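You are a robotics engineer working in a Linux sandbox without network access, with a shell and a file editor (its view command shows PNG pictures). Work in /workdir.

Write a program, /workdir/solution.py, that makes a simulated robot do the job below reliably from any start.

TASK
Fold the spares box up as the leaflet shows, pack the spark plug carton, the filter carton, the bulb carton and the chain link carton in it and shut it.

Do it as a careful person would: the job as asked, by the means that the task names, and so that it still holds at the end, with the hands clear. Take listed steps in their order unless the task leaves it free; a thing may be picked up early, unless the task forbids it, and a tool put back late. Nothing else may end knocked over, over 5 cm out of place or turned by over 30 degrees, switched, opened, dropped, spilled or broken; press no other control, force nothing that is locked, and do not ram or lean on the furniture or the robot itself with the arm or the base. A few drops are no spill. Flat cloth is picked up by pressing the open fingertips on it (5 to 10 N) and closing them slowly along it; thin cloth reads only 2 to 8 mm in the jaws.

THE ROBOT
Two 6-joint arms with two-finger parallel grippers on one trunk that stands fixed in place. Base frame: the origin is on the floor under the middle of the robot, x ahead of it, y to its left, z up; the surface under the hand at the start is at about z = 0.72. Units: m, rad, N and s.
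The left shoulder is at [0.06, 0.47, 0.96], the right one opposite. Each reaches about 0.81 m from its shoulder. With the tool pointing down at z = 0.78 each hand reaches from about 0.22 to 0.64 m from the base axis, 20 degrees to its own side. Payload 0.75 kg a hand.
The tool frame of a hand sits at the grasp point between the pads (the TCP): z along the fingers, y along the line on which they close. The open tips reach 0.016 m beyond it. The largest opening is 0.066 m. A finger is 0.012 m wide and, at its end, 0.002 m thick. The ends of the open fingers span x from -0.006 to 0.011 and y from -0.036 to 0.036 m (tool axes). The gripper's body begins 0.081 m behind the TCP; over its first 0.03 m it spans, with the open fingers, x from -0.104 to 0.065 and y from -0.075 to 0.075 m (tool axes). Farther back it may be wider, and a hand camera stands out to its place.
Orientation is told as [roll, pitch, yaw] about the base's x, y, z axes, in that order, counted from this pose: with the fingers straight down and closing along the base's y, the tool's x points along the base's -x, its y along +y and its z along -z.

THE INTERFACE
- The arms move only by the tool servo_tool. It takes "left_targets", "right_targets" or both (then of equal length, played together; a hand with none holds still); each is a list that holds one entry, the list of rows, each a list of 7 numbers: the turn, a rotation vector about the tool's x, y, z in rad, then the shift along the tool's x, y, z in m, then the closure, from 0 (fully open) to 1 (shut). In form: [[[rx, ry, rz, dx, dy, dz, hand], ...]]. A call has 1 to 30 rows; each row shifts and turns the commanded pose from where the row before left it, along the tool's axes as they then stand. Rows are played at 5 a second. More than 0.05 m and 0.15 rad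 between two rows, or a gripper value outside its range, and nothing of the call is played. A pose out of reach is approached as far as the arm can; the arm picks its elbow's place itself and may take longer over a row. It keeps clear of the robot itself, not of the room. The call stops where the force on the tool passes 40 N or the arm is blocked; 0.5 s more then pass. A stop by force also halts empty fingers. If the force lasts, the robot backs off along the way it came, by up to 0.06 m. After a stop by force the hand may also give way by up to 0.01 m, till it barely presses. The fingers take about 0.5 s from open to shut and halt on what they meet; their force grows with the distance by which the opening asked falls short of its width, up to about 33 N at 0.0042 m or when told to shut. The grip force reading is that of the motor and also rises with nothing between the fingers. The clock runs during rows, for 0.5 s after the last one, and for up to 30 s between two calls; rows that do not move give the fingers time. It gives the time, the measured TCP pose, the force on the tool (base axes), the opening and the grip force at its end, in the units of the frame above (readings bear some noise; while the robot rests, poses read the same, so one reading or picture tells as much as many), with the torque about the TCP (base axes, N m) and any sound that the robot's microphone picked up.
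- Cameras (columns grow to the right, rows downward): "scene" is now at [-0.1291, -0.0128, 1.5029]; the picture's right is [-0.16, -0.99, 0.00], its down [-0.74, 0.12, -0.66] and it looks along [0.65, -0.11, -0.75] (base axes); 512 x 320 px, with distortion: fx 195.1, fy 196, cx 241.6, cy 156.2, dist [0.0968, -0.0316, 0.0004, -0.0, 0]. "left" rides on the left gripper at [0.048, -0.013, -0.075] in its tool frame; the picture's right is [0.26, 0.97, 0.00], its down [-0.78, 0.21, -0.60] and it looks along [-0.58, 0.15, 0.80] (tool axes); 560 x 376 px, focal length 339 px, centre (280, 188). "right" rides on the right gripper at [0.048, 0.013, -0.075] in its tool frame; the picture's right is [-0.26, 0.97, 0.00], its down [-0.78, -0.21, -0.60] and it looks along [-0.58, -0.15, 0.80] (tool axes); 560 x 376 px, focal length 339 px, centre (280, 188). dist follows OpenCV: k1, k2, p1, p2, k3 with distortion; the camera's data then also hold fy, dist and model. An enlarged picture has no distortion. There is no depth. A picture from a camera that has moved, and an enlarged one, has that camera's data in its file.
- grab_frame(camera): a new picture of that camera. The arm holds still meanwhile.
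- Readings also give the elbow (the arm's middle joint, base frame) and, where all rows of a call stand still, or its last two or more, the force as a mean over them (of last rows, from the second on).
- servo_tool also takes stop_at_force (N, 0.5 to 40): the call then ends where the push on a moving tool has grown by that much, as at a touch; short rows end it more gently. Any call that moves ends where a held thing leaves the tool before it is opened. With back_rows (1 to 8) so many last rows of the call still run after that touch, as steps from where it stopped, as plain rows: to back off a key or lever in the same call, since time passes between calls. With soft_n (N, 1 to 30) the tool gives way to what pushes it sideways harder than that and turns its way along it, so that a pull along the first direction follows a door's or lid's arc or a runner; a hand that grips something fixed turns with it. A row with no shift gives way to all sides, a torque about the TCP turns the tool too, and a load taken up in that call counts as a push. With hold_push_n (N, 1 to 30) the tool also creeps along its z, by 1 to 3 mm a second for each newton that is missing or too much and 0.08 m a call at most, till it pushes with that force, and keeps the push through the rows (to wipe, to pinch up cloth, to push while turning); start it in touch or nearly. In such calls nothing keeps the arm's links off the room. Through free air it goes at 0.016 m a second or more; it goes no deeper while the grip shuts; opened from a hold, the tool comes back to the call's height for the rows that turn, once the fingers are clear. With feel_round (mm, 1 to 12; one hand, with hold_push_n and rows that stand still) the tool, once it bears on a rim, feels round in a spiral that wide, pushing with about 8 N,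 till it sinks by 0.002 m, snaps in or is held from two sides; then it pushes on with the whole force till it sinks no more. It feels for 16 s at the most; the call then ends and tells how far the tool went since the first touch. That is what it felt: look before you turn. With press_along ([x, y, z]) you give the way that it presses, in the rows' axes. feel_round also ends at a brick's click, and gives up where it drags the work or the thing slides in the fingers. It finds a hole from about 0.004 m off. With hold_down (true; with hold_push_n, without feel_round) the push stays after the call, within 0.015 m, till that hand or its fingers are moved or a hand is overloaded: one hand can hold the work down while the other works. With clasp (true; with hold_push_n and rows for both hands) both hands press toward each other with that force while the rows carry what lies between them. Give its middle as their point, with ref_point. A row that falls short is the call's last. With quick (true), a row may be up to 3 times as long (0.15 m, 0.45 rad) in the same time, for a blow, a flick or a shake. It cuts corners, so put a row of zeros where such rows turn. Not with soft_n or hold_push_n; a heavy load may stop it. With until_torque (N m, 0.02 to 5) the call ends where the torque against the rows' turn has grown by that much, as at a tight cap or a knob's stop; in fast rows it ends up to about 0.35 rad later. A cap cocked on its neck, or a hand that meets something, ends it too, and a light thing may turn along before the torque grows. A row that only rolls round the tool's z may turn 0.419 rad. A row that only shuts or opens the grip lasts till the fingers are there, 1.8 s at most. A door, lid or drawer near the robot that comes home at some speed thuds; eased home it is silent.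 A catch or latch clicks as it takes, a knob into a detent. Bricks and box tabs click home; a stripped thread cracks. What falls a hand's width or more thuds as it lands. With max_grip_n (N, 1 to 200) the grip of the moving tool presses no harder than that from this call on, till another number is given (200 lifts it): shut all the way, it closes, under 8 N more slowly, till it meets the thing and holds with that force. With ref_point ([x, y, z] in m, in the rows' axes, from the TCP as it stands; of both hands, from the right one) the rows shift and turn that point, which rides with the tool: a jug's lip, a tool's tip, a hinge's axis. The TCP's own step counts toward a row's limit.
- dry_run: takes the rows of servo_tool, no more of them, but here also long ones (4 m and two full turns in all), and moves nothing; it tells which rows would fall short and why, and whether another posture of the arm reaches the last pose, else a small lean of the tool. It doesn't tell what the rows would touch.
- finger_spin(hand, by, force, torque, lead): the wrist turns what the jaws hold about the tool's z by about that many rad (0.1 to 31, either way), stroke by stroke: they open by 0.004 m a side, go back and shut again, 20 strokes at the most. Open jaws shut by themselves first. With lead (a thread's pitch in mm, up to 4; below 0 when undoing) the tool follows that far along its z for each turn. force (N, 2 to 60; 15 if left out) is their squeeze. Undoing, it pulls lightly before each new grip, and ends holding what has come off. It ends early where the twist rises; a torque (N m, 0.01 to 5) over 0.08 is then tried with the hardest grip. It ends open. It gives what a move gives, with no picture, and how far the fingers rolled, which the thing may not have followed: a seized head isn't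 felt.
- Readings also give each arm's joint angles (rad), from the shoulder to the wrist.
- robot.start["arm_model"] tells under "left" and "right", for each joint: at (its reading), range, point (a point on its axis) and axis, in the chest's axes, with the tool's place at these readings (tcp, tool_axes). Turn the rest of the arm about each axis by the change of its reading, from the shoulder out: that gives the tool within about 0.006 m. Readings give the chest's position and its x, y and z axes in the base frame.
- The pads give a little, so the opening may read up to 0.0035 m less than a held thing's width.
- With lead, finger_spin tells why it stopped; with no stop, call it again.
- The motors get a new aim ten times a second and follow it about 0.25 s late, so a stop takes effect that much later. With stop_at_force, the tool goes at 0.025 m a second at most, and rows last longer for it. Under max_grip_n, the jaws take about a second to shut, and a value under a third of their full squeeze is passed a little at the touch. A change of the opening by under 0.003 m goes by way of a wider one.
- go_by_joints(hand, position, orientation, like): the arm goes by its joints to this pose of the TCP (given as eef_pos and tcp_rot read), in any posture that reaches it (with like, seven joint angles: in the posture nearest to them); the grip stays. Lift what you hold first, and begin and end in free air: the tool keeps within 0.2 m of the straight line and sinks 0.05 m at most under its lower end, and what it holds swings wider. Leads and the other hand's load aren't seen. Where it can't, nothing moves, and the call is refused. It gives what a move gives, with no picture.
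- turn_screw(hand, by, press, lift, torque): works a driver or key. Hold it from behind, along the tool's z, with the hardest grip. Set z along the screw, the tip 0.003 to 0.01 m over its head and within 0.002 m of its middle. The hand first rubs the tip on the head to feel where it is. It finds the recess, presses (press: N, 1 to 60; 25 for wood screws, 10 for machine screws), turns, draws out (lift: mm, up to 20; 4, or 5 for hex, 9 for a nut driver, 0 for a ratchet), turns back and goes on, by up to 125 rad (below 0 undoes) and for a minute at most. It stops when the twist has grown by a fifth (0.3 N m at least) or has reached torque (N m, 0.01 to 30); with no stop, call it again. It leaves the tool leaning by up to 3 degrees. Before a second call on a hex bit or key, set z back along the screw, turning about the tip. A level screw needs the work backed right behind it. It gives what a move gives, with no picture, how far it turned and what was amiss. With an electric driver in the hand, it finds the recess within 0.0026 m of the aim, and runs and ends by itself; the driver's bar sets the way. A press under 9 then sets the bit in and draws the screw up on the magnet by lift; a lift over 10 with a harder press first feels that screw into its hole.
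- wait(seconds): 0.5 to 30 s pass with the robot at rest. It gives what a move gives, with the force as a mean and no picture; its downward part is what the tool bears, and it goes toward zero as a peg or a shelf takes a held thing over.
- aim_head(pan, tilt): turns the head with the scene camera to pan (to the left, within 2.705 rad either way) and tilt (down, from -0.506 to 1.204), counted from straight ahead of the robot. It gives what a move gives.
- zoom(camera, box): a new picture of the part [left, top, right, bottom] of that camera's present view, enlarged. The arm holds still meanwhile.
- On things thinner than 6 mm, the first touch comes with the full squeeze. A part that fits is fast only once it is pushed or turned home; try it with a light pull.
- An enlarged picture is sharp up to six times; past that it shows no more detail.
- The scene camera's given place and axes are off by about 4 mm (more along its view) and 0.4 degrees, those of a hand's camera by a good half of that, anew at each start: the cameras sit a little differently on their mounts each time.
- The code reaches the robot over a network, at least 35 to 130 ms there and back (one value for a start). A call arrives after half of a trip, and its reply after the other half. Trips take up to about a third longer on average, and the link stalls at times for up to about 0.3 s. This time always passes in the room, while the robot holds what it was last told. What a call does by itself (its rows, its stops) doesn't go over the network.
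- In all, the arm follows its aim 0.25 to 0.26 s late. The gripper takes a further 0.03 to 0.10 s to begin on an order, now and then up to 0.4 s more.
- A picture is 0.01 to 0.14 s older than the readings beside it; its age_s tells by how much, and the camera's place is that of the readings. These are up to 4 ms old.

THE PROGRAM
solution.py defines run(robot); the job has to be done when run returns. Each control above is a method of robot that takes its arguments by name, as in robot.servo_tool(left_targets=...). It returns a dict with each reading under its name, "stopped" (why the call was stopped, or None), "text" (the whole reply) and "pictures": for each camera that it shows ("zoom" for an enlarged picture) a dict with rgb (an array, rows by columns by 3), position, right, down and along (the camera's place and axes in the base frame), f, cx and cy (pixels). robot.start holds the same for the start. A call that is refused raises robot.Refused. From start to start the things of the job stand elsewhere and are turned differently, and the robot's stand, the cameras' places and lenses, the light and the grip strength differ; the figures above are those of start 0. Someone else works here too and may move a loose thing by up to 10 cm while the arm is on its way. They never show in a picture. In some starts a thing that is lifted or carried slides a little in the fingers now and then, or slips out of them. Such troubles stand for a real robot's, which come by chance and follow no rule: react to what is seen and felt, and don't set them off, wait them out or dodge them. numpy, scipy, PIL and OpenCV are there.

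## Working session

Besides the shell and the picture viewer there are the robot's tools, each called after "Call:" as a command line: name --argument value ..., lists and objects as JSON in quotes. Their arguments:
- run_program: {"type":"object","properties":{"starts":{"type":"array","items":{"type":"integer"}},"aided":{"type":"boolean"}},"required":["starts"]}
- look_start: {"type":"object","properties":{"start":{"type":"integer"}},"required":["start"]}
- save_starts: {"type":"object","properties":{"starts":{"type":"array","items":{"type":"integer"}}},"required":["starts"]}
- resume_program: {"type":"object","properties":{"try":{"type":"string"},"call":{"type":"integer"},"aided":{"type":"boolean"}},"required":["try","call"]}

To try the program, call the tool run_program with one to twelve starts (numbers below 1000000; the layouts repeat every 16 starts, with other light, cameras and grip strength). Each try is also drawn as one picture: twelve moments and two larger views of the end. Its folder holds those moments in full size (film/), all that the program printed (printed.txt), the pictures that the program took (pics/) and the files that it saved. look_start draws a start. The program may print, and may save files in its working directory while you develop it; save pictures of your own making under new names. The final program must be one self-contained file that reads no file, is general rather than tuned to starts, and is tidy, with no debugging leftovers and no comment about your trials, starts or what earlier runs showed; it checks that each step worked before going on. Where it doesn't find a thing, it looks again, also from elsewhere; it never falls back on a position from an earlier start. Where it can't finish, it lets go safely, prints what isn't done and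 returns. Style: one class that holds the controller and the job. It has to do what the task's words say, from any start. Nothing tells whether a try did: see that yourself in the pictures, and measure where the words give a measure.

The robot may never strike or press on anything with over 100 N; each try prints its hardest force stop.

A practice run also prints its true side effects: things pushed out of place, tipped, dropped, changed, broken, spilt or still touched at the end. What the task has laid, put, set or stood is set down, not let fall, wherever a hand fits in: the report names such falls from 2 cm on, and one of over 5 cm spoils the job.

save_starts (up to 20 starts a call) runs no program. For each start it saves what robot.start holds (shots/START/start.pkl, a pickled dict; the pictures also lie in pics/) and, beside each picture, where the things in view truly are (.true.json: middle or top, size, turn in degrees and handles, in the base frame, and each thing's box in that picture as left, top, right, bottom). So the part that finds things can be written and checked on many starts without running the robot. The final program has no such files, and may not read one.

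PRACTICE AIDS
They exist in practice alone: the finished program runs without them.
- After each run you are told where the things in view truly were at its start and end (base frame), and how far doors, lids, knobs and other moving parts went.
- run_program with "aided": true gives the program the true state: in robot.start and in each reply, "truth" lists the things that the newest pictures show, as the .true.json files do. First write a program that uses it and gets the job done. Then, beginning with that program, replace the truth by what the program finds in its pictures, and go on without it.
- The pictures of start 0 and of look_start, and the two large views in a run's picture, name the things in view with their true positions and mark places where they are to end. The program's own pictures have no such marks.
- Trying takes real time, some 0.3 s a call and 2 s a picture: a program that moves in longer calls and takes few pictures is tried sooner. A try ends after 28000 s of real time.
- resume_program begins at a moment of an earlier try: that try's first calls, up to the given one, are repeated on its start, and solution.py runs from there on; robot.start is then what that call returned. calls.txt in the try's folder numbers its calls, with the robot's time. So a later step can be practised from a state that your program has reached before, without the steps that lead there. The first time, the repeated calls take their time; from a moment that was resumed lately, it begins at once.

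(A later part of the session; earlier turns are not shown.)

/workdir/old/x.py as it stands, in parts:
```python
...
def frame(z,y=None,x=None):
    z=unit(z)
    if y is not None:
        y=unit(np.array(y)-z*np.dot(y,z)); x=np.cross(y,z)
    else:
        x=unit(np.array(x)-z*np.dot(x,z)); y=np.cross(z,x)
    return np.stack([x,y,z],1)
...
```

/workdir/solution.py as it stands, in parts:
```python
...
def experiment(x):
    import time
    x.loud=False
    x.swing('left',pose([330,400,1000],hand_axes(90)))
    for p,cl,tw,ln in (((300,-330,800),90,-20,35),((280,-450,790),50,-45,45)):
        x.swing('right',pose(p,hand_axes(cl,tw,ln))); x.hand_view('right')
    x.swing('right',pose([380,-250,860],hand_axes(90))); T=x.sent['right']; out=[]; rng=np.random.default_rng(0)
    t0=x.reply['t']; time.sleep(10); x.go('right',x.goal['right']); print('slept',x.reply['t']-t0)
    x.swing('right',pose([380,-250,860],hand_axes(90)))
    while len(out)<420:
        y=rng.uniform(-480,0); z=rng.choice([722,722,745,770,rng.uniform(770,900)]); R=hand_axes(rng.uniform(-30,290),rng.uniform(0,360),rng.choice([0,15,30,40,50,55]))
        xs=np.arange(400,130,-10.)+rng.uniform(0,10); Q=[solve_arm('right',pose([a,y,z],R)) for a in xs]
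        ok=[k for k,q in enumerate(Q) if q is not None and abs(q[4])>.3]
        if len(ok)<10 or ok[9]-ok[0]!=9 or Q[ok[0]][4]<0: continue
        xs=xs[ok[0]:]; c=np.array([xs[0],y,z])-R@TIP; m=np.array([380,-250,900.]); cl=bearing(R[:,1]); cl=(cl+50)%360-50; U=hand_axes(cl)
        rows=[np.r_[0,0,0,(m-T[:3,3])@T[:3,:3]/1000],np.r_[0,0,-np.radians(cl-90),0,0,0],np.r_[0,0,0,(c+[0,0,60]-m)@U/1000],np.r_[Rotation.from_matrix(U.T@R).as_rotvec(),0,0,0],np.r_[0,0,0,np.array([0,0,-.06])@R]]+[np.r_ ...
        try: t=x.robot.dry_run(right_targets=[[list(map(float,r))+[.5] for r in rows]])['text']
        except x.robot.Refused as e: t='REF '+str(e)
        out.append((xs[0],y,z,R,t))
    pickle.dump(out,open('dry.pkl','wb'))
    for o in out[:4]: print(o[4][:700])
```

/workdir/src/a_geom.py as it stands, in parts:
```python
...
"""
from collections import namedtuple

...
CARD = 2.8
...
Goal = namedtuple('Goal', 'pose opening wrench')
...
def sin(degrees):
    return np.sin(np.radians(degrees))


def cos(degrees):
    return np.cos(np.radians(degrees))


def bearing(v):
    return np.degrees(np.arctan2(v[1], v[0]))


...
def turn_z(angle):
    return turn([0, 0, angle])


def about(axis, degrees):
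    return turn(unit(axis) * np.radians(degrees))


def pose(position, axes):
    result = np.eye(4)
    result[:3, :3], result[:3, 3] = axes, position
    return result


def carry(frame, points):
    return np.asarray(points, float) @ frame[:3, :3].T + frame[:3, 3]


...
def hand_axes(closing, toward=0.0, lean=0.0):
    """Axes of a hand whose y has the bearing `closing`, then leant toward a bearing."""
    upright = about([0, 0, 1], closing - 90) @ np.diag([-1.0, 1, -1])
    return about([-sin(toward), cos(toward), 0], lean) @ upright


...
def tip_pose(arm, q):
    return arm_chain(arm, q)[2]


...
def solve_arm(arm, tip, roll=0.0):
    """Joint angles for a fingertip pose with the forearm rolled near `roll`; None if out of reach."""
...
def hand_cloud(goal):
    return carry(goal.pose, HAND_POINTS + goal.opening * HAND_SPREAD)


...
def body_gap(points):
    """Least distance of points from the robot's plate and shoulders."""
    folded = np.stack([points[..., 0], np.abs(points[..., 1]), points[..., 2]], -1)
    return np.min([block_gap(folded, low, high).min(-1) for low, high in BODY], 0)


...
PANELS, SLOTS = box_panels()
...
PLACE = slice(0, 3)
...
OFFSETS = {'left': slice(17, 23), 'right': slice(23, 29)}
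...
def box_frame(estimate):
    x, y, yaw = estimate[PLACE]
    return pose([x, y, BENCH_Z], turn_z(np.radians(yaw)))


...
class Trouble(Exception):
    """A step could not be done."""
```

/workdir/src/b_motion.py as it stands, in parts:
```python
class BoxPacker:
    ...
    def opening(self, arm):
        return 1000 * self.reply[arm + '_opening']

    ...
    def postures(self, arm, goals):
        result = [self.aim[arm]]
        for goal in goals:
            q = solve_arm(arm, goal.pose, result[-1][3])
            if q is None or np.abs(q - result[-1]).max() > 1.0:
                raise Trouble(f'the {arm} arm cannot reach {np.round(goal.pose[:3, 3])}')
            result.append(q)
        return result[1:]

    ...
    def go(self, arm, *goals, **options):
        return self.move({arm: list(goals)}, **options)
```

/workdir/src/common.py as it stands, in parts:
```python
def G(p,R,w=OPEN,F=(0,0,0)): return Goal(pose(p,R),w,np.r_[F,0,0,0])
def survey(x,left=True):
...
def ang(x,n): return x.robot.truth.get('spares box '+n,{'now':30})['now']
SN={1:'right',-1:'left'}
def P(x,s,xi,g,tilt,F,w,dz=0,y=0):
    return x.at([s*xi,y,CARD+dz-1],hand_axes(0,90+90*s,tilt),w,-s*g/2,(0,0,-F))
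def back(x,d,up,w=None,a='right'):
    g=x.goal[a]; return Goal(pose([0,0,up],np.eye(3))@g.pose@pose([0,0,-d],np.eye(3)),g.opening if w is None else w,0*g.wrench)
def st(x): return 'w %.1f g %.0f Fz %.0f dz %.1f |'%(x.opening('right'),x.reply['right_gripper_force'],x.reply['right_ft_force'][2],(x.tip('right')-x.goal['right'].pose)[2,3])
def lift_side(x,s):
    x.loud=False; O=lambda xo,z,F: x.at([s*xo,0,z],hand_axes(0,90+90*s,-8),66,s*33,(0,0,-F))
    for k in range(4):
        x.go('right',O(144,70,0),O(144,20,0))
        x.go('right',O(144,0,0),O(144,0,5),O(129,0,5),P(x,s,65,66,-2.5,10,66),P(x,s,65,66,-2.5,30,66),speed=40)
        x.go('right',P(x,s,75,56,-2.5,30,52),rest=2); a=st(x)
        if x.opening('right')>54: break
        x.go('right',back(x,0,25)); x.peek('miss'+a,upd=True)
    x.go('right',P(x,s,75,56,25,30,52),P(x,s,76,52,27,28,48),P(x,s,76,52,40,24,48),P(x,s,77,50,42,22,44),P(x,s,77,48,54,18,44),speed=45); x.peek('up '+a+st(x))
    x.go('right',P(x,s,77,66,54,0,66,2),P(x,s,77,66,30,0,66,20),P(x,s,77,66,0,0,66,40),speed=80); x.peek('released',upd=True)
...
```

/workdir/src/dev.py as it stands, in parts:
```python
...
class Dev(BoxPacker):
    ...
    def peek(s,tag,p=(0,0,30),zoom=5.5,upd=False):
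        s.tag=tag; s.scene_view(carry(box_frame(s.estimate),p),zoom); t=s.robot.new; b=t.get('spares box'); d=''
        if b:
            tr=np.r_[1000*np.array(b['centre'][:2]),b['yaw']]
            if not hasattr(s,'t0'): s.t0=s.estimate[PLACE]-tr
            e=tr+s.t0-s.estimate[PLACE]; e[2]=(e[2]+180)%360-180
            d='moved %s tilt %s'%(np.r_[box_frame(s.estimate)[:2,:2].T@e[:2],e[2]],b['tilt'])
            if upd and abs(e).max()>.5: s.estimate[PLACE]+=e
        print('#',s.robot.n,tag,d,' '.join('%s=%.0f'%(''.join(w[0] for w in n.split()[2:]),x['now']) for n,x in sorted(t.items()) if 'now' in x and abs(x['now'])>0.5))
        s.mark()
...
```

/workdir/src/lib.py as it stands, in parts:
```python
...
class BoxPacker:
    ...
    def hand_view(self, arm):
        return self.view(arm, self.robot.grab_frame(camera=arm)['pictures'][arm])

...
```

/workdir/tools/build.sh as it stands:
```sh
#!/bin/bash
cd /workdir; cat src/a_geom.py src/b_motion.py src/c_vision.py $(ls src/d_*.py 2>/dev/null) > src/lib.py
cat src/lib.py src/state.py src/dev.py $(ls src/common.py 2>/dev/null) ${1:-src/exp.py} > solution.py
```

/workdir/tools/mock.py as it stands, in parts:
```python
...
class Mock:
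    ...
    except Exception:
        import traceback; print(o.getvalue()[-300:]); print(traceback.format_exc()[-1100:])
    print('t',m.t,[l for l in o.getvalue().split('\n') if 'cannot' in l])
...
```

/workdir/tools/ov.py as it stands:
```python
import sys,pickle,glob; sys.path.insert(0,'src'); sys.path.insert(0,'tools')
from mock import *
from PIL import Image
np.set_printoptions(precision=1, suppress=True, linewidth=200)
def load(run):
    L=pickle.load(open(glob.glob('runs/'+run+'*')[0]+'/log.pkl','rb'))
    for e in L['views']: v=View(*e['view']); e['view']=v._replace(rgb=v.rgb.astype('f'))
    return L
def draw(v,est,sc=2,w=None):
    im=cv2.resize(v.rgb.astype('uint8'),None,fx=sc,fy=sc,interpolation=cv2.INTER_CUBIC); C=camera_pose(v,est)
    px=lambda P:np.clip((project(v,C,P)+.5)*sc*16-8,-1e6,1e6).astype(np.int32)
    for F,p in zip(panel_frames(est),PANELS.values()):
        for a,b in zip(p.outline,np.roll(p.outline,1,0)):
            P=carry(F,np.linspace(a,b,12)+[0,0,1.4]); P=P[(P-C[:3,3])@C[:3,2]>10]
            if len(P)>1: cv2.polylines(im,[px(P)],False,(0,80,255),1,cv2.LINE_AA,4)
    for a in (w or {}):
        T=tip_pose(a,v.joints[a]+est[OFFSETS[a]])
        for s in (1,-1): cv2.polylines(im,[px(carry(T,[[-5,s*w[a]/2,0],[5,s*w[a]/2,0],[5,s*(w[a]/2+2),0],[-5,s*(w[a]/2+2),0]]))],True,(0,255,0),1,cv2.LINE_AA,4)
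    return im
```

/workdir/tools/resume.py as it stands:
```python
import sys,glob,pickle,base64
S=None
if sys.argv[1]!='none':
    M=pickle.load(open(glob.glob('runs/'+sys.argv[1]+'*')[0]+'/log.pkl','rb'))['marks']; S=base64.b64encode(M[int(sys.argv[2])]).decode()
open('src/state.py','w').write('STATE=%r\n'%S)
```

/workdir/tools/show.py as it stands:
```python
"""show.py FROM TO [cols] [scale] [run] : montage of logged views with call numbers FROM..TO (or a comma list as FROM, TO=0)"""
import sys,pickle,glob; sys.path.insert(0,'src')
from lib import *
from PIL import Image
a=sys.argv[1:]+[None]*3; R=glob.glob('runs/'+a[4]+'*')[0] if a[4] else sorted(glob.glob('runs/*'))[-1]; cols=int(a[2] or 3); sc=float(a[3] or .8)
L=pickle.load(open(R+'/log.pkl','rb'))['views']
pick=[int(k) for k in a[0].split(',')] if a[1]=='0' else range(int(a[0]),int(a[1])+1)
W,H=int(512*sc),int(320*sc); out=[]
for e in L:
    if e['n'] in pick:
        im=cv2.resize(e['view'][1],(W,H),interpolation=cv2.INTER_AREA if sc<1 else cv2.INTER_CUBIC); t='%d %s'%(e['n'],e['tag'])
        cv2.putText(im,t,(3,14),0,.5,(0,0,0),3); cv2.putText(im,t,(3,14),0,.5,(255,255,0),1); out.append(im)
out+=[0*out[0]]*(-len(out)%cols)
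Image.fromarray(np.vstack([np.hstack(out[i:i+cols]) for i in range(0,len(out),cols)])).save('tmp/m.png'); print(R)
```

```bash
cd /workdir; python3 - <<'E'
s=open('src/b_motion.py').read()
s=s.replace('''            if q is None or np.abs(q - result[-1]).max() > 1.0:''','''            if q is None or np.abs(q - result[-1]).max() > 1.0 or body_gap(hand_cloud(goal)) < 20:''')
s+='''
    def travel(self, arm, goal):
        """Go through free air with the joints turning evenly."""
        first, last = self.aim[arm], solve_arm(arm, goal.pose)
        if last is None:
            raise Trouble(f'the {arm} arm cannot reach {np.round(goal.pose[:3, 3])}')
        count = int(max(np.abs(last - first).max() / 0.1,
                        np.linalg.norm((goal.pose - self.goal[arm].pose)[:3, 3]) / 36)) + 2
        return self.go(arm, *[goal._replace(pose=tip_pose(arm, q)) for q in np.linspace(first, last, count)[1:]],
                       speed=220)

    def hold(self, arm, seconds):
        """Keep a crease bent for a while, so that it takes a set."""
        while seconds > 0:
            time.sleep(min(seconds, 28))
            seconds -= 28.7
            if seconds > 0:
                self.go(arm, self.goal[arm])

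'''
open('src/b_motion.py','w').write(s.replace('\n\n\n    def travel','\n\n    def travel'))
s=open('src/a_geom.py').read().replace('from collections','import time\nfrom collections'); open('src/a_geom.py','w').write(s)
s=open('tools/mock.py').read().replace("m=Mock(","time.sleep=lambda t:setattr(m,'t',m.t+t); m=Mock("); open('tools/mock.py','w').write(s)
s=open('src/common.py').read(); s=s[:s.index('def P(')]+s[s.index('def back('):s.index('def lift_side')]
s+='''
def goal_at(frame,point,axes,opening,finger=0.,press=0.):
    axes=frame[:3,:3]@axes; lever=finger*axes[:,1]; force=np.array([0,0,-press])
    return Goal(pose(carry(frame,point)-lever,axes),opening,np.r_[force,np.cross(lever,force)])
def crease(name,along):
    p=PANELS[name]; u=p.outward; o=p.hinge*np.abs(u)+np.abs(u[[1,0,2]])*along+[0,0,CARD/2]
    return pose(o,about([0,0,1],bearing(u)))
def place(B,gs,flip):
    return [Goal(B@g.pose@pose([0,0,0],turn_z(np.pi*flip)),g.opening,(g.wrench.reshape(2,3)@B[:3,:3].T).ravel()) for g in gs]
def margin(arm,gs):
    m=[]
    for g in gs:
        q=solve_arm(arm,g.pose)
        if q is None or q[4]<0: q=solve_arm(arm,g.pose,np.pi*np.sign(-q[3])) if q is not None else None
        if q is None: return -999
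        m.append(min(body_gap(hand_cloud(g))-20,100*(q[4]-.25),100*(2.2-abs(q[3])),100*(3.05-abs(q[5])),50*(q[2]-.4)))
    return min(m)
def start(x,gs,arm='right'):
    B=box_frame(x.estimate); m=[margin(arm,place(B,gs,f)) for f in (0,1)]; x.flip=int(np.argmax(m))
    if max(m)<0: raise Trouble('cannot %s'%m)
    x.travel(arm,place(B,gs,x.flip)[0])
def do(x,gs,arm='right',**k):
    if not x.go(arm,*place(box_frame(x.estimate),gs,x.flip),**k): raise Trouble('stopped')
def C(F,u,w,lean,opening,finger=0.,press=0.): return goal_at(F,[u,0,w],hand_axes(0,180,lean),opening,finger,press)
def A(F,a,r,lean,opening,up=0,press=0.): return C(F,r*cos(a),r*sin(a)+up,lean,opening,0,press)
def real(x): return bool(x.reply['text'])
def slit(x,s):
    F=crease(('side',s),86)
    land=[C(F,57,110,-8,60,30),C(F,57,14,-8,60,30)]
    slide=[C(F,57,-1.4,-8,60,30),C(F,57,-1.4,-8,60,30,5),C(F,44,-1.4,-8,60,30,5),C(F,-13,.4,-2,60,-30,10),C(F,-13,.4,-2,60,-30,22)]
    shut=[C(F,2.4,.4,-2,34,-21.5,22)]; roll=[C(F,2.4,.4,20,34,-21.5,16),C(F,2.4,1.4,53,34,-21.5,10)]
    off=[C(F,2.4,2.4,53,60,-30),C(F,-2,30,45,66,-33),C(F,-2,100,0,66,-33)]
    for k in range(3):
        start(x,land+slide+roll+off); do(x,land); do(x,slide,speed=50); do(x,shut,rest=3); a=st(x)
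        if x.opening('right')>37 or not real(x): break
        x.go('right',back(x,0,100)); x.peek('miss '+a,upd=True)
    else: raise Trouble('slit')
    do(x,roll,speed=50); do(x,off,speed=100); x.peek('slit done '+a,upd=True)
def fold(x,name,along,a0,a1,r,length,hold,out=35,tname=None):
    F=crease(name,along); g=max(a0,90-out); rest=a1-(.42*a1+7.5)*np.exp(-hold/95)
    come=[A(F,a0,length+10,g-90,40,80),A(F,a0,length-2,g-90,40,18),A(F,a0,length-10,g-90,40,0)]
    shut=[A(F,(a0+g)/2,r+4,g-90,22),A(F,g,r,g-90,0)]
    roll=[A(F,a,r,a-90,0,0,3) for a in np.linspace(g,a1,6)]
    off=[A(F,a,r,a-90,0) for a in np.linspace(a1,rest+8,3)]+[A(F,rest,r+3,rest-90,24),A(F,rest,length+8,rest-90,40),A(F,rest,length+8,0,40,60)]
    start(x,come+shut+roll+off); do(x,come,speed=100); do(x,shut,speed=50,rest=3); x.peek('grip '+st(x),F[:3,3])
    if real(x) and not 1<x.opening('right')<5: raise Trouble('grip')
    do(x,roll,speed=60); x.hold('right',hold); x.peek('rolled '+st(x),F[:3,3]); do(x,off,speed=90); x.peek('released',F[:3,3],upd=True)
def shift(x,gs,target,arm='right',speed=80,lift=0):
    e=x.estimate.copy(); P=[]
    for p in np.linspace(e[PLACE],target,int(abs(e[2]-target[2])/10)+2): e[PLACE]=p; P+=place(pose([0,0,lift],np.eye(3))@box_frame(e),gs[-1:],x.flip)
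    x.go(arm,*P,speed=speed); x.estimate[PLACE]=target
def start2(x,gs,target,arm='right'):
    e=x.estimate.copy(); e[PLACE]=target; D=np.linalg.inv(box_frame(x.estimate))@box_frame(e); e[PLACE]=(e[PLACE]+x.estimate[PLACE])/2
    start(x,gs+place(D,gs,0)+place(np.linalg.inv(box_frame(x.estimate))@box_frame(e),gs,0),arm)
def drag(x,xy):
    I=np.eye(4); g=lambda z,F: goal_at(I,[-30,-30,z],hand_axes(0),66,0,F); t=np.r_[xy,x.estimate[2]]
    start2(x,[g(110,0),g(2,10)],t); do(x,[g(15,0)]); do(x,[g(2,0),g(2,10)],speed=50); shift(x,[g(2,10)],t); do(x,[g(110,0)]); x.peek('dragged',upd=True)
def relocate(x,point,closing,target,top=110,lift=2):
    I=np.eye(4); g=lambda z,w: goal_at(I,[*point,z],hand_axes(closing),w)
    start2(x,[g(top,40),g(20,40)],target); do(x,[g(20,40)]); do(x,[g(20,0)],rest=3); a=st(x); shift(x,[g(20,0)],target,lift=lift); do(x,[g(20,0),g(20,36),g(20,36),g(top,36)]); x.peek('moved '+a,upd=True)
def ear(x,s,e,hold=12,end=143,press=18):
    out=np.array([0,e,0.]); inn=np.array([-s,0,0.]); H=np.array([s*86.6,e*68.4,0]); I=np.eye(4)
    n=lambda p:-cos(p)*inn+sin(p)*out; An=H+43*(sin(end)*inn+cos(end)*out)-1.5*n(end)
    g=lambda p,w,z,F,t=6,gap=None: goal_at(I,An+[0,0,z],hand_axes(bearing(n(p)),bearing(-n(p)),t),w,-(w if gap is None else gap)/2,F)
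    come=[g(44,66,110,0),g(44,66,14,0)]; down=[g(44,66,2,0),g(44,66,2,press)]
    sweep=[g(p,w,2,press,t) for p,w,t in zip(np.linspace(44,end,18),[66,66,66,66,62,58,54,50,46,42,38,34,30,26,22,16,10,2],[6]*12+[5,4,4,3,2,2])]
    off=[g(end-10,20,3,0),g(end-30,46,3,0),g(end-40,56,10,0),g(end-40,56,110,0)]
    start(x,come+sweep+off); do(x,come); do(x,down,speed=50); do(x,sweep[:10],speed=80); x.peek('mid '+st(x),H); do(x,sweep[10:],speed=80,rest=1); x.hold('right',hold); x.peek('pinched '+st(x),H); do(x,off,speed=100); x.peek('ear done',upd=True)
'''
open('src/common.py','w').write(s)
E
cat > src/exp.py <<'E'
def experiment(x):
    survey(x,False); x.loud=False; x.peek('start')
    x.travel('right',G([400,-250,850],hand_axes(90))); x.travel('right',G([330,-250,800],hand_axes(235,-35,40))); x.hand_view('right'); x.travel('right',G([400,-250,850],hand_axes(120)))
    drag(x,[410,-240])
    for s in (-1,1):
        slit(x,s); fold(x,('side',s),0,ang(x,SN[s]+' side') if real(x) else 23,135,24,47.6,24)
        if s<0: relocate(x,[-87,0],0,[420,-240,100])
    for s,e in ((-1,-1),(1,-1),(1,1),(-1,1)): ear(x,s,e)
E
tools/build.sh; python3 tools/mock.py 15
```

```text
place [ 487. -185.  144.] []
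# 14 start moved [0. 0. 0.] tilt 0 
# 25 dragged moved [-30.  -89.8   0. ] tilt 0 
# 33 slit done w 34.0 g 0 Fz 0 dz -6.2 | moved [0. 0. 0.] tilt 0 

Traceback (most recent call last):
  File "/workdir/tools/mock.py", line 43, in <module>
    with contextlib.redirect_stdout(o): g['run'](m)
                                        ~~~~~~~~^^^
  File "solution.py", line 634, in run
    try: experiment(x)
         ~~~~~~~~~~^^^
  File "solution.py", line 733, in experiment
    slit(x,s); fold(x,('side',s),0,ang(x,SN[s]+' side') if real(x) else 23,135,24,47.6,24)
               ~~~~^^^^^^^^^^^^^^^^^^^^^^^^^^^^^^^^^^^^^^^^^^^^^^^^^^^^^^^^^^^^^^^^^^^^^^^
  File "solution.py", line 704, in fold
    start(x,come+shut+roll+off); do(x,come,speed=100); do(x,shut,speed=50,rest=3); x.peek('grip '+st(x),F[:3,3])
    ~~~~~^^^^^^^^^^^^^^^^^^^^^^
  File "solution.py", line 679, in start
    if max(m)<0: raise Trouble('cannot %s'%m)
                 ^^^^^^^^^^^^^^^^^^^^^^^^^^^^
<run_path>.Trouble: cannot [-999, -999]

t 61.499999999999986 []
left [-0.25, -0.24, 1.8, 0.0, 1.3, -0.25] [0.8, 0.07, 1.98, 0.0, 1.4, 0.8]
right [-0.38, -0.21, 0.99, -1.4, 0.65, -2.52] [0.93, 0.99, 1.93, 0.6, 1.5, 2.76]
```

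```bash
cd /workdir; sed -i "s/if upd and abs(e).max()>.5:/if upd and s.reply['text'] and abs(e).max()>.5:/" src/dev.py; sed -i 's/print(traceback.format_exc()\[-1100:\])/print("\\n".join(l[:150] for l in traceback.format_exc().split("\\n")[3:] if "File" in l or l[:1]!=" "))/' tools/mock.py; tools/build.sh; python3 tools/mock.py 15
```

```text
t 259.60000000000014 []
left [-0.25, -0.24, 1.8, 0.0, 1.3, -0.25] [0.8, 0.07, 1.98, 0.0, 1.4, 0.8]
right [-0.38, -0.21, 0.71, -1.59, 0.46, -2.52] [1.0, 1.11, 2.2, 1.62, 1.83, 2.76]
```

Call:
run_program --starts '[15]' --aided true

```text
start 15: the program crashed; ended at 125 s after 52 calls; force stops 1, the hardest at 40 N; side effects: kit box right back ear is still touched; picture: runs/026_start15/film.png
truly, at the start (base frame, m): spares box middle [0.487, -0.185, 0.721], turned 144.0 degrees; spark plug carton middle [0.494, 0.061, 0.731], turned -153.0 degrees; spares box inside top [0.486, -0.187, 0.723], turned 144.0 degrees; filter carton middle [0.563, 0.143, 0.731], turned 45.0 degrees; bulb carton middle [0.716, 0.28, 0.73], turned 124.0 degrees; chain link carton middle [0.64, 0.278, 0.729], turned 122.0 degrees; spares box right side middle [0.398, -0.12, 0.721], turned to 0.0 degrees (shut 90.0, open 0.0); spares box right back ear middle [0.342, -0.197, 0.721], turned to 0.0 degrees (shut 90.0, open 0.0); spares box right front ear middle [0.456, -0.042, 0.721], turned to -0.0 degrees (shut 90.0, open 0.0); spares box right lid wing middle [0.294, -0.279, 0.721], turned to 0.0 degrees (shut 90.0, open 0.0); spares box back wall middle [0.43, -0.263, 0.721], turned to -0.0 degrees (shut 90.0, open 0.0); spares box front wall middle [0.544, -0.108, 0.721], turned to -0.0 degrees (shut 90.0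, open 0.0); spares box wall top middle [0.56, -0.086, 0.721], turned to -0.0 degrees (shut 90.0, open 0.0); spares box lid middle [0.376, -0.335, 0.721], turned to -0.0 degrees (shut 90.0, open 0.0); spares box inner wall middle [0.576, -0.065, 0.721], turned to -0.0 degrees (shut 90.0, open 0.0); spares box left side middle [0.576, -0.251, 0.721], turned to 0.0 degrees (shut 90.0, open 0.0)
truly, at the end (base frame, m): spares box middle [0.423, -0.25, 0.722], turned 100.0 degrees; spark plug carton middle [0.494, 0.061, 0.731], turned -153.0 degrees; spares box inside top [0.421, -0.25, 0.723], turned 100.0 degrees; filter carton middle [0.563, 0.143, 0.731], turned 45.0 degrees; bulb carton middle [0.716, 0.28, 0.73], turned 124.0 degrees; chain link carton middle [0.64, 0.278, 0.729], turned 122.0 degrees; spares box right back ear middle [0.31, -0.158, 0.722], turned to -0.0 degrees (shut 90.0, open 0.0); spares box right side middle [0.404, -0.141, 0.722], turned to -0.3 degrees (shut 90.0, open 0.0); spares box right lid wing middle [0.219, -0.184, 0.722], turned to 0.3 degrees (shut 90.0, open 0.0); spares box back wall middle [0.328, -0.267, 0.722], turned to 0.0 degrees (shut 90.0, open 0.0); spares box lid middle [0.239, -0.282, 0.722], turned to -0.0 degrees (shut 90.0, open 0.0); spares box right front ear middle [0.5, -0.125, 0.722], turned to 0.8 degrees (shut 90.0, open 0.0); spares box left back ear middle [0.344, -0.356, 0.745], turned to -1.1 degrees (shut 90.0, open 0.0); spares box front wall middle [0.517, -0.234, 0.722], turned to 0.0 degrees (shut 90.0, open 0.0); spares box left side middle [0.438, -0.339, 0.745], turned to 80.8 degrees (shut 90.0, open 0.0); spares box wall top middle [0.544, -0.229, 0.722], turned to 0.1 degrees (shut 90.0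, open 0.0)
truly, parts that move: spares box right side turns from 90 (shut) to 0 (open) degrees: 0 at the start, -0.3 to 0.3 on the way, -0.3 at the end; spares box right back ear turns from 90 (shut) to 0 (open) degrees: 0 at the start, 0 to 0.3 on the way, -0 at the end; spares box right front ear turns from 90 (shut) to 0 (open) degrees: -0 at the start, -0 to 1 on the way, 0.8 at the end; spares box right lid wing turns from 90 (shut) to 0 (open) degrees: 0 at the start, 0 to 0.3 on the way, 0.3 at the end; spares box back wall turns from 90 (shut) to 0 (open) degrees: -0 at the start, -0.2 to 0.1 on the way, 0 at the end; spares box front wall turns from 90 (shut) to 0 (open) degrees: -0 at the start, -0.1 to 0.1 on the way, 0 at the end; spares box wall top turns from 90 (shut) to 0 (open) degrees: -0 at the start, -0 to 0.1 on the way, 0.1 at the end; spares box lid turns from 90 (shut) to 0 (open) degrees: -0 at the start, -0 to 0.2 on the way, -0 at the end
place [ 486.1 -182.1  143.9] [0.16, 0.26, 0.16, 0.25, 0.18, 0.3]
# 15 start moved [0. 0. 0.] tilt 0 
# 26 dragged moved [ -5.  -22.2   0. ] tilt 0 
# 34 slit done w 41.3 g 32 Fz 21 dz -1.5 | moved [1.6 1.2 1. ] tilt 0 lbe=1 ls=23
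# 38 grip w 2.2 g 33 Fz 3 dz 5.6 | moved [ 1.1 -1.6  0. ] tilt 0 lbe=1 ls=52
# 40 rolled w 1.9 g 33 Fz 11 dz 6.0 | moved [-5.1 -8.4 -1. ] tilt 0 lbe=-3 lfe=-3 ls=136 rfe=1
# 42 released moved [-4.8 -7.1  0. ] tilt 0 lbe=-1 lfe=-1 ls=81
# 48 moved w 1.9 g 33 Fz 5 dz -1.1 | moved [-2.4 -1.7 -0.1] tilt 0 lbe=-1 lfe=-1 ls=81
   STOP stopped in row 2 (right hand): the force on the tool passed its limit at 40 N (the readings are from after the stop); the commanded pose is now the measured one
Traceback (most recent call last):
  File "solution.py", line 634, in run
    try: experiment(x)
         ~~~~~~~~~~^^^
  File "solution.py", line 733, in experiment
    slit(x,s); fold(x,('side',s),0,ang(x,SN[s]+' side') if real(x) else 23,135,24,47.6,24)
    ~~~~^^^^^
  File "solution.py", line 693, in slit
    start(x,land+slide+roll+off); do(x,land); do(x,slide,speed=50); do(x,shut,rest=3); a=st(x)
                                                                    ~~^^^^^^^^^^^^^^^
  File "solution.py", line 682, in do
    if not x.go(arm,*place(box_frame(x.estimate),gs,x.flip),**k): raise Trouble('stopped')
                                                                  ^^^^^^^^^^^^^^^^^^^^^^^^
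<run_path>.Trouble: stopped
```

```bash
cd /workdir; cat > tools/calls.py <<'E'
"""calls.py RUN FROM TO: tracking errors of logged servo calls"""
import sys; sys.path.insert(0,'tools')
from ov import *
L=pickle.load(open(glob.glob('runs/'+sys.argv[1]+'*')[0]+'/log.pkl','rb')); e=L['est']
for c in L['calls']:
    if int(sys.argv[2])<=c['n']<=int(sys.argv[3]):
      for a in c['arms']:
        m=-1 if a=='left' else 1; r=c['r']; q=np.array(r[a+'_joint angles'])[[0,1,3,4,5,6]]*[m,1,1,m,1,m]+e[OFFSETS[a]]; g=c['goal'][a]
        print(c['n'],a[0],'q',c['aim'][a],'dq',np.round(1000*(q-c['aim'][a])).astype(int),'tr',c['trend'][a].round().astype(int),'err',(tip_pose(a,q)-g[0])[:3,3],'F',r[a+'_ft_force'],-g[2][2],'w %.1f'%(1000*r[a+'_opening']))
E
python3 tools/calls.py 026 21 52; cat tools/ident.py
```

```text
21 r q [ 0.6  0.8  1.  -0.   1.3  2.8] dq [ 0  0 -5 -2  4 -5] tr [-1  1 -1 -1  1  1] err [0.5 0.  1.2] F [-9.1, -6.2, 1.0] -0.0 w 66.0
22 r q [ 0.6  1.   1.1 -0.   1.1  2.8] dq [-1 -6  5 -2 -1  6] tr [-1  1  1 -1 -1  1] err [ 0.6 -0.6  2.3] F [0.2, 0.7, 2.5] -0.0 w 66.0
23 r q [ 0.6  1.   1.1 -0.   1.1  2.8] dq [-1 -1 -2 -2  7  6] tr [-1  1  0 -1 -1  1] err [ 0.1 -0.9  0.9] F [-8.3, -4.3, 9.6] 10.0 w 65.8
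24 r q [ 0.5  0.7  1.6 -0.   0.8  2.7] dq [ 2  0 -6  1 -4 -6] tr [-1 -1  1 -1 -1 -1] err [2.2 2.7 1.2] F [6.1, 4.7, 1.6] 10.0 w 66.0
25 r q [ 0.5  0.5  1.6 -0.   1.   2.7] dq [ -1   9  -3   0  -1 -10] tr [-1 -1 -1 -1  1 -1] err [ 0.3 -0.1 -3.1] F [-0.7, 0.2, -2.9] -0.0 w 66.0
27 r q [ 0.2  0.5  1.6  0.1  1.1 -0.8] dq [ 57  10  -8 -19 -18 585] tr [-1 -1  1  1  1 -1] err [-1.4 21.9 -2.7] F [7.6, 2.4, -2.6] -0.0 w 60.0
28 r q [ 0.2  0.5  1.6  0.1  1.1 -0.8] dq [ 1  4  0  2 -4 -3] tr [-1 -1  1  1  1 -1] err [ 0.4  0.9 -1.6] F [8.4, 2.2, -2.5] -0.0 w 60.0
29 r q [ 0.2  0.7  1.7  0.1  0.9 -0.8] dq [ 0  2 -2 -1 -2 -1] tr [-1  1  1  1 -1 -1] err [ 0.8 -0.1 -0.4] F [1.2, 0.7, 1.8] -0.0 w 60.0
30 r q [ 0.3  0.6  1.8  0.   0.7 -0.7] dq [-1 -5  8  2  2  0] tr [ 1  0  1 -1 -1  1] err [-2.5 -0.7  0.7] F [0.0, -0.6, 15.5] 22.0 w 60.5
31 r q [ 0.3  0.7  1.8  0.   0.7 -0.7] dq [ 7  0  8  5  7 -9] tr [-1  1 -1 -1  1 -1] err [-5.8  2.2 -1.5] F [-12.0, -0.6, 20.6] 22.0 w 41.3
32 r q [ 0.7  0.7  2.1 -1.5  0.9  1.1] dq [  1  -6   3  10 -14   9] tr [ 1  1  1 -1  1  1] err [-1.9  1.5 -0.8] F [-3.6, 1.5, 15.6] 10.0 w 41.0
33 r q [ 0.3  0.4  1.7 -0.   1.  -0.7] dq [ 1  2  2 -7 -5  1] tr [-1  1 -1  1  1 -1] err [ 0.3 -0.8 -1.3] F [-5.6, -1.8, 0.5] -0.0 w 65.8
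35 r q [ 0.2  1.1  0.6  0.4  1.9 -0.8] dq [ 1 -7  8 -1 -8 -5] tr [-1  1 -1  1  1 -1] err [0.4 0.8 1. ] F [-13.5, -2.3, 0.5] -0.0 w 40.6
36 r q [ 0.2  1.2  0.8  0.4  1.6 -0.8] dq [-2 -1 -4  3  1  2] tr [ 1  1  1  0 -1 -1] err [ 1.5 -0.1  1.5] F [2.8, 0.1, 2.0] -0.0 w 40.6
37 r q [ 0.2  1.1  0.9  0.4  1.6 -0.8] dq [-8 -8 -4  4  5 -6] tr [ 1 -1  1  1 -1 -1] err [ 3.8 -2.4  5.6] F [11.2, -0.4, 3.1] -0.0 w 2.2
39 r q [ 0.8  0.8  1.8 -1.2  0.9  0.7] dq [ 11 -13  -1  -2  -1   2] tr [ 1  1  1 -1  1  1] err [0.2 7.1 6. ] F [-2.8, 1.4, 11.2] 3.0 w 1.9
41 r q [ 0.4  0.6  1.4 -0.   1.1 -0.5] dq [-3  5  2  1  1 -1] tr [ 1 -1  0 -1  1  1] err [-0.8 -1.7 -3. ] F [2.4, 0.8, -3.3] -0.0 w 40.1
43 r q [ 0.4  0.6  1.4 -0.   1.1 -0.5] dq [ 0  0 -1  0  2  2] tr [ 1  1 -1 -1  0  1] err [-0.1 -0.3  0. ] F [-6.9, -3.2, 0.4] -0.0 w 40.1
44 r q [ 0.4  0.8  1.5 -0.   0.9 -0.5] dq [ 2  3 -1  0  9  7] tr [ 1  1  1 -1 -1  1] err [-2.2 -0.2 -1.1] F [-3.5, -2.3, 0.6] -0.0 w 40.1
45 r q [ 0.4  0.8  1.5 -0.   0.9 -0.5] dq [ 3  3 -1 -4  5  7] tr [ 1  1  1 -1 -1  1] err [-1.4 -0.  -1.1] F [0.8, -0.1, 4.6] -0.0 w 1.9
46 r q [ 0.4  0.6  1.9 -0.   0.7  0.2] dq [-1  6 -1  0 -1 -8] tr [-1 -1  1 -1 -1  1] err [-0.4 -0.5 -2.1] F [5.7, 1.4, -4.1] -0.0 w 1.9
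47 r q [ 0.4  0.4  1.8 -0.   0.9  0.2] dq [-1  3  1  3 -1 -5] tr [-1 -1 -1 -1  1  1] err [-0.7 -0.1 -1.7] F [-0.8, 0.1, -4.3] -0.0 w 35.8
49 r q [ 0.9  0.4  1.7 -0.1  1.1  0.8] dq [ 2 -4  7  0 -5 -5] tr [ 1  1 -1 -1  1  1] err [-1.4 -0.3 -0. ] F [-3.2, -5.1, 0.3] -0.0 w 59.8
50 r q [ 0.9  0.6  1.7 -0.1  0.9  0.9] dq [ 2 -1  3 -2  0 -1] tr [ 1  1  1 -1 -1  1] err [-1.  -0.6 -0.2] F [-0.4, 0.1, 2.5] -0.0 w 59.8
51 r q [ 0.9  0.6  1.8 -0.   0.7  0.7] dq [  8  -8  10   3 -19  -8] tr [-1  0  1  1 -1 -1] err [-1.9  3.4  1.2] F [1.5, 3.9, 14.2] 22.0 w 59.8
52 r q [ 0.9  0.6  1.8 -0.   0.7  0.8] dq [ -5 -13  29   5 -27 -17] tr [ 1  1 -1  1  1  1] err [-1.5 -3.6  0. ] F [-0.9, -0.9, 1.1] 22.0 w 41.3
import sys,pickle,glob; sys.path.insert(0,'src')
from lib import *
from scipy.optimize import least_squares
np.set_printoptions(precision=2, suppress=True, linewidth=200)
S=[]
for n,f in enumerate(sys.argv[1:]):
    L=pickle.load(open(f+'/log.pkl','rb')); v=View(*L['views'][0]['view'])
    E={a:pose(p,hand_axes(90))@np.linalg.inv(tip_pose(a,v.joints[a])) if '015' in f else np.eye(4) for a,p in (('right',[330,-580,1020]),('left',[330,400,1000]))}
    for c in L['calls']:
        if c['r']['stopped']: break
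        for a in c['arms']:
            r=c['r']; m=-1 if a=='left' else 1; q=np.array(r[a+'_joint angles'])[[0,1,3,4,5,6]]*[m,1,1,m,1,m]
            if np.any(c['goal'][a][2]): continue
            S.append((a,q,1000*(solve_arm(a,E[a]@c['sent'][a]@pose(TIP,np.eye(3)),q[3])-q),c['trend'][a],arm_chain(a,q),c['n']))
def res(x):
    out=[]
    for a,q,d,tr,(P,A,T),n in S:
        lev=np.array([x[12]*(P[2]-P[1]),x[13]*(P[3]-P[2]),T[:3,:3]@[x[14]*100,0,100]])
        arm=np.array([0*lev[0],lev.sum(0),lev[1:].sum(0),lev[2],lev[2],lev[2]])
        G=(A*np.cross(arm,[0,0,1])).sum(1)/100
        out.append(d-x[:6]*tr-x[6:12]*G)
    return np.array(out)
x0=np.r_[np.zeros(6),np.ones(6),2,1.5,0]
s=least_squares(lambda x:np.r_[res(x).ravel(),(x-x0)*.05],x0,loss='soft_l1',f_scale=2)
print('band',s.x[:6],'sag',s.x[6:12],s.x[12:]); R=res(s.x); print(R.std(0),R.mean(0))
E=np.array([jacobian(e[0],e[1])[:3]@r/1000 for e,r in zip(S,R)]); print(E.std(0),abs(E).max(0))
```

```bash
cd /workdir
python3 - <<'E'
s=open('src/common.py').read()
s=s.replace(",-30,22)]",",-30,19)]").replace("-21.5,22)]","-21.5,18)]")
s=s.replace("""    if not x.go(arm,*place(box_frame(x.estimate),gs,x.flip),**k): raise Trouble('stopped')""","""    if not x.go(arm,*place(box_frame(x.estimate),gs,x.flip),**k) and len(gs)>1: raise Trouble('stopped')""")
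s+='''
def crush(x,name,along,a0,L,hold=0,lam=24,w1=12,press=14,d=None):
    F=crease(name,along); d=d or min(L-3,60-L*cos(a0)); g=lambda z,l,w,P=0: C(F,-d,z,l,w,-w/2,P)
    come=[g(110,2,66),g(12,2,66)]; down=[g(.6,2,66),g(.6,3,66,press),g(.6,lam,66,press)]
    shut=[g(.6,lam,w,press) for w in np.linspace(66,w1,14)[1:]]
    off=[g(.6,lam,40,5),g(2,lam,66),g(30,10,66),g(110,0,66)]
    start(x,come+down+shut+off); do(x,come); do(x,down,speed=60); do(x,shut,rest=1); x.hold('right',hold); x.peek('crushed d%d '%d+st(x),F[:3,3]); do(x,off,speed=100); x.peek('released',F[:3,3],upd=True)
'''
open('src/common.py','w').write(s)
E
cat > src/exp.py <<'E'
def experiment(x):
    crush(x,('side',-1),0,81,47.6)
    s=1; slit(x,s); fold(x,('side',s),0,ang(x,SN[s]+' side') if real(x) else 23,135,24,47.6,100)
    for s,e in ((-1,-1),(1,-1),(1,1),(-1,1)): ear(x,s,e,hold=0 if e<0 else 12)
E
python3 tools/resume.py 026 48; tools/build.sh; python3 tools/mock.py 15
```

```text
t 213.8000000000001 []
left [-0.24, -0.23, 1.98, -0.0, 1.4, -0.24] [-0.24, -0.23, 1.98, -0.0, 1.4, -0.24]
right [0.37, 0.23, 0.72, -0.51, 0.47, -2.35] [1.0, 1.11, 2.17, 1.57, 1.82, 0.84]
```

Call:
resume_program --try "026_start15" --call 48 --aided true

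```text
start 15: the program crashed; ended at 268 s after 31 calls; force stops 0; side effects: kit box left front ear is still touched; picture: runs/027_start15/film.png
truly, at the start (base frame, m): spares box middle [0.487, -0.185, 0.721], turned 144.0 degrees; spark plug carton middle [0.494, 0.061, 0.731], turned -153.0 degrees; spares box inside top [0.486, -0.187, 0.723], turned 144.0 degrees; filter carton middle [0.563, 0.143, 0.731], turned 45.0 degrees; bulb carton middle [0.716, 0.28, 0.73], turned 124.0 degrees; chain link carton middle [0.64, 0.278, 0.729], turned 122.0 degrees; spares box right side middle [0.398, -0.12, 0.721], turned to 0.0 degrees (shut 90.0, open 0.0); spares box right back ear middle [0.342, -0.197, 0.721], turned to 0.0 degrees (shut 90.0, open 0.0); spares box right front ear middle [0.456, -0.042, 0.721], turned to -0.0 degrees (shut 90.0, open 0.0); spares box right lid wing middle [0.294, -0.279, 0.721], turned to 0.0 degrees (shut 90.0, open 0.0); spares box back wall middle [0.43, -0.263, 0.721], turned to -0.0 degrees (shut 90.0, open 0.0); spares box front wall middle [0.544, -0.108, 0.721], turned to -0.0 degrees (shut 90.0, open 0.0); spares box wall top middle [0.56, -0.086, 0.721], turned to -0.0 degrees (shut 90.0, open 0.0); spares box lid middle [0.376, -0.335, 0.721], turned to -0.0 degrees (shut 90.0, open 0.0); spares box inner wall middle [0.576, -0.065, 0.721], turned to -0.0 degrees (shut 90.0, open 0.0); spares box left side middle [0.576, -0.251, 0.721], turned to 0.0 degrees (shut 90.0, open 0.0)
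truly, at the end (base frame, m): spares box middle [0.385, -0.265, 0.721], turned 124.0 degrees; spark plug carton middle [0.494, 0.061, 0.731], turned -153.0 degrees; spares box inside top [0.384, -0.266, 0.723], turned 124.0 degrees; filter carton middle [0.563, 0.143, 0.731], turned 45.0 degrees; bulb carton middle [0.716, 0.28, 0.73], turned 124.0 degrees; chain link carton middle [0.64, 0.278, 0.729], turned 122.0 degrees; spares box left front ear middle [0.466, -0.286, 0.748], turned to 116.5 degrees (shut 90.0, open 0.0); spares box left side middle [0.435, -0.339, 0.746], turned to 84.5 degrees (shut 90.0, open 0.0); spares box front wall middle [0.465, -0.212, 0.722], turned to 0.4 degrees (shut 90.0, open 0.0); spares box wall top middle [0.488, -0.197, 0.722], turned to 0.1 degrees (shut 90.0, open 0.0); spares box inner wall middle [0.51, -0.182, 0.723], turned to 0.9 degrees (shut 90.0, open 0.0); spares box left back ear middle [0.356, -0.392, 0.745], turned to -0.3 degrees (shut 90.0, open 0.0); spares box right front ear middle [0.416, -0.135, 0.745], turned to -1.1 degrees (shut 90.0, open 0.0); spares box right side middle [0.335, -0.19, 0.745], turned to 80.8 degrees (shut 90.0, open 0.0); spares box back wall middle [0.306, -0.318, 0.721], turned to -0.0 degrees (shut 90.0, open 0.0); spares box right back ear middle [0.256, -0.242, 0.745], turned to -1.2 degrees (shut 90.0, open 0.0)
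truly, parts that move: spares box right side turns from 90 (shut) to 0 (open) degrees: 0 at the start, -0.7 to 136.7 on the way, 80.8 at the end; spares box right back ear turns from 90 (shut) to 0 (open) degrees: 0 at the start, -3.9 to 0.4 on the way, -1.2 at the end; spares box right front ear turns from 90 (shut) to 0 (open) degrees: -0 at the start, -2.9 to 1 on the way, -1.1 at the end; spares box right lid wing turns from 90 (shut) to 0 (open) degrees: 0 at the start, 0 to 0.2 on the way, 0.2 at the end; spares box back wall turns from 90 (shut) to 0 (open) degrees: -0 at the start, -0.2 to 0.1 on the way, -0 at the end; spares box front wall turns from 90 (shut) to 0 (open) degrees: -0 at the start, -0.1 to 0.5 on the way, 0.4 at the end; spares box wall top turns from 90 (shut) to 0 (open) degrees: -0 at the start, -0 to 0.2 on the way, 0.1 at the end; spares box lid turns from 90 (shut) to 0 (open) degrees: -0 at the start, -0 to 0.2 on the way, 0 at the end
# 53 crushed d44 w 13.9 g 10 Fz 24 dz 4.2 | moved [ 9.7 -2.7  1. ] tilt 0 lbe=-6 lfe=-6 ls=139 rfe=1
# 55 released moved [22.  -1.8  2. ] tilt 0 ls=82
# 62 slit done w 41.3 g 33 Fz 19 dz 0.0 | moved [-4.1  4.9 -2. ] tilt 0 ls=81 rbe=-1 rs=22
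# 66 grip w 1.9 g 33 Fz 0 dz 4.0 | moved [-1.3 -1.8  0. ] tilt 0 ls=81 rbe=-1 rs=53
# 71 rolled w 1.9 g 34 Fz 10 dz 3.2 | moved [ 2.9 -6.6  0. ] tilt 0 ls=81 rbe=-3 rfe=-3 rs=137
# 73 released moved [-4.8 -4.2 -1. ] tilt 0 ls=81 rbe=-1 rfe=-1 rs=81
# 78 mid w 41.3 g 0 Fz 6 dz 1.9 | moved [-12.8  28.3  21. ] tilt 0 iw=1 lfe=49 ls=91 rbe=-1 rfe=-1 rs=81
   STOP stopped in row 9 (right hand): the held thing left the tool; the commanded pose is now the measured one
Traceback (most recent call last):
  File "solution.py", line 634, in run
    try: experiment(x)
         ~~~~~~~~~~^^^
  File "solution.py", line 738, in experiment
    for s,e in ((-1,-1),(1,-1),(1,1),(-1,1)): ear(x,s,e,hold=0 if e<0 else 12)
                                              ~~~^^^^^^^^^^^^^^^^^^^^^^^^^^^^^
  File "solution.py", line 727, in ear
    start(x,come+sweep+off); do(x,come); do(x,down,speed=50); do(x,sweep[:10],speed=80); x.peek('mid '+st(x),H); do(x,sweep[10:],speed=80,rest=1); x.hold('right',hold); x.peek('pinched '+st(x),H); do(x,off,speed=100); x.peek('ear done',upd=True)
                                                                                                                 ~~^^^^^^^^^^^^^^^^^^^^^^^^^^^^^^
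  File "solution.py", line 682, in do
    if not x.go(arm,*place(box_frame(x.estimate),gs,x.flip),**k) and len(gs)>1: raise Trouble('stopped')
                                                                                ^^^^^^^^^^^^^^^^^^^^^^^^
<run_path>.Trouble: stopped
```

```bash
cd /workdir; python3 tools/show.py 53,55,66,71,73,78 0 3 1; python3 tools/calls.py 027 49 54;  python3 tools/calls.py 027 74 80
```

```text
runs/027_start15
49 r q [ 0.4  0.4  1.8 -0.   1.   0.3] dq [-3 -3  6  2 -3 -9] tr [ 1  1 -1 -1  1  1] err [-0.8 -1.4 -0.2] F [-5.3, -3.2, 0.3] -0.0 w 65.8
50 r q [ 0.4  0.6  1.9 -0.1  0.7  0.3] dq [-3 -3  6  2 -5  0] tr [ 1  1  1 -1 -1  1] err [-0.3 -1.   0.2] F [1.7, 0.3, 2.2] -0.0 w 65.8
51 r q [ 0.6  0.7  1.7 -0.5  1.   0.7] dq [ 0 -8  7  5  2 -9] tr [ 1  1 -1 -1  1  1] err [-1.8 -0.6  1.8] F [-10.1, -5.9, 19.4] 14.0 w 64.6
52 r q [ 0.6  0.7  1.7 -0.4  1.   0.8] dq [-23  -9   3 -10  10  -3] tr [ 1  1 -1  1  1  1] err [  4.6 -10.6   4.2] F [-6.8, -8.0, 23.6] 14.0 w 13.9
54 r q [ 0.4  0.4  1.8 -0.   1.   0.2] dq [ 0  4  4 -4 -7 -8] tr [-1 -1 -1  1  1 -1] err [-0.2 -1.  -2.5] F [0.3, 1.2, -4.1] -0.0 w 65.5
74 r q [ 0.4  0.5  1.6 -0.1  1.  -0.5] dq [-2  2  4  2 -9 -8] tr [-1 -1  1 -1 -1 -1] err [ 0.3 -0.4 -2.2] F [8.3, 3.9, -2.0] -0.0 w 65.8
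75 r q [ 0.4  0.7  1.7 -0.1  0.8 -0.4] dq [-3  2 -1  4  1 -5] tr [-1  1  1 -1 -1  1] err [ 0.1 -0.9 -0.6] F [-0.3, 0.4, 1.7] -0.0 w 65.8
76 r q [ 0.4  0.7  1.7 -0.1  0.7 -0.4] dq [-2 -3  1 -2 -4 -2] tr [-1  1  1 -1 -1  1] err [ 1.4 -0.6  1.2] F [0.6, 1.2, 18.6] 18.0 w 65.8
77 r q [ 0.4  0.7  1.7 -0.   0.7 -1.4] dq [ -5  -3  -2  -4 -10   5] tr [ 1 -1  1  1 -1 -1] err [ 4.2 -0.9  1.9] F [8.0, 2.5, 6.0] 18.0 w 41.3
79 r q [ 0.4  0.7  1.7  0.   0.7 -2.3] dq [  1  -4   0   2 -10  -1] tr [-1 -1  1  1 -1 -1] err [2.4 2.  1.8] F [-1.0, -1.0, 1.2] 18.0 w 2.9
```

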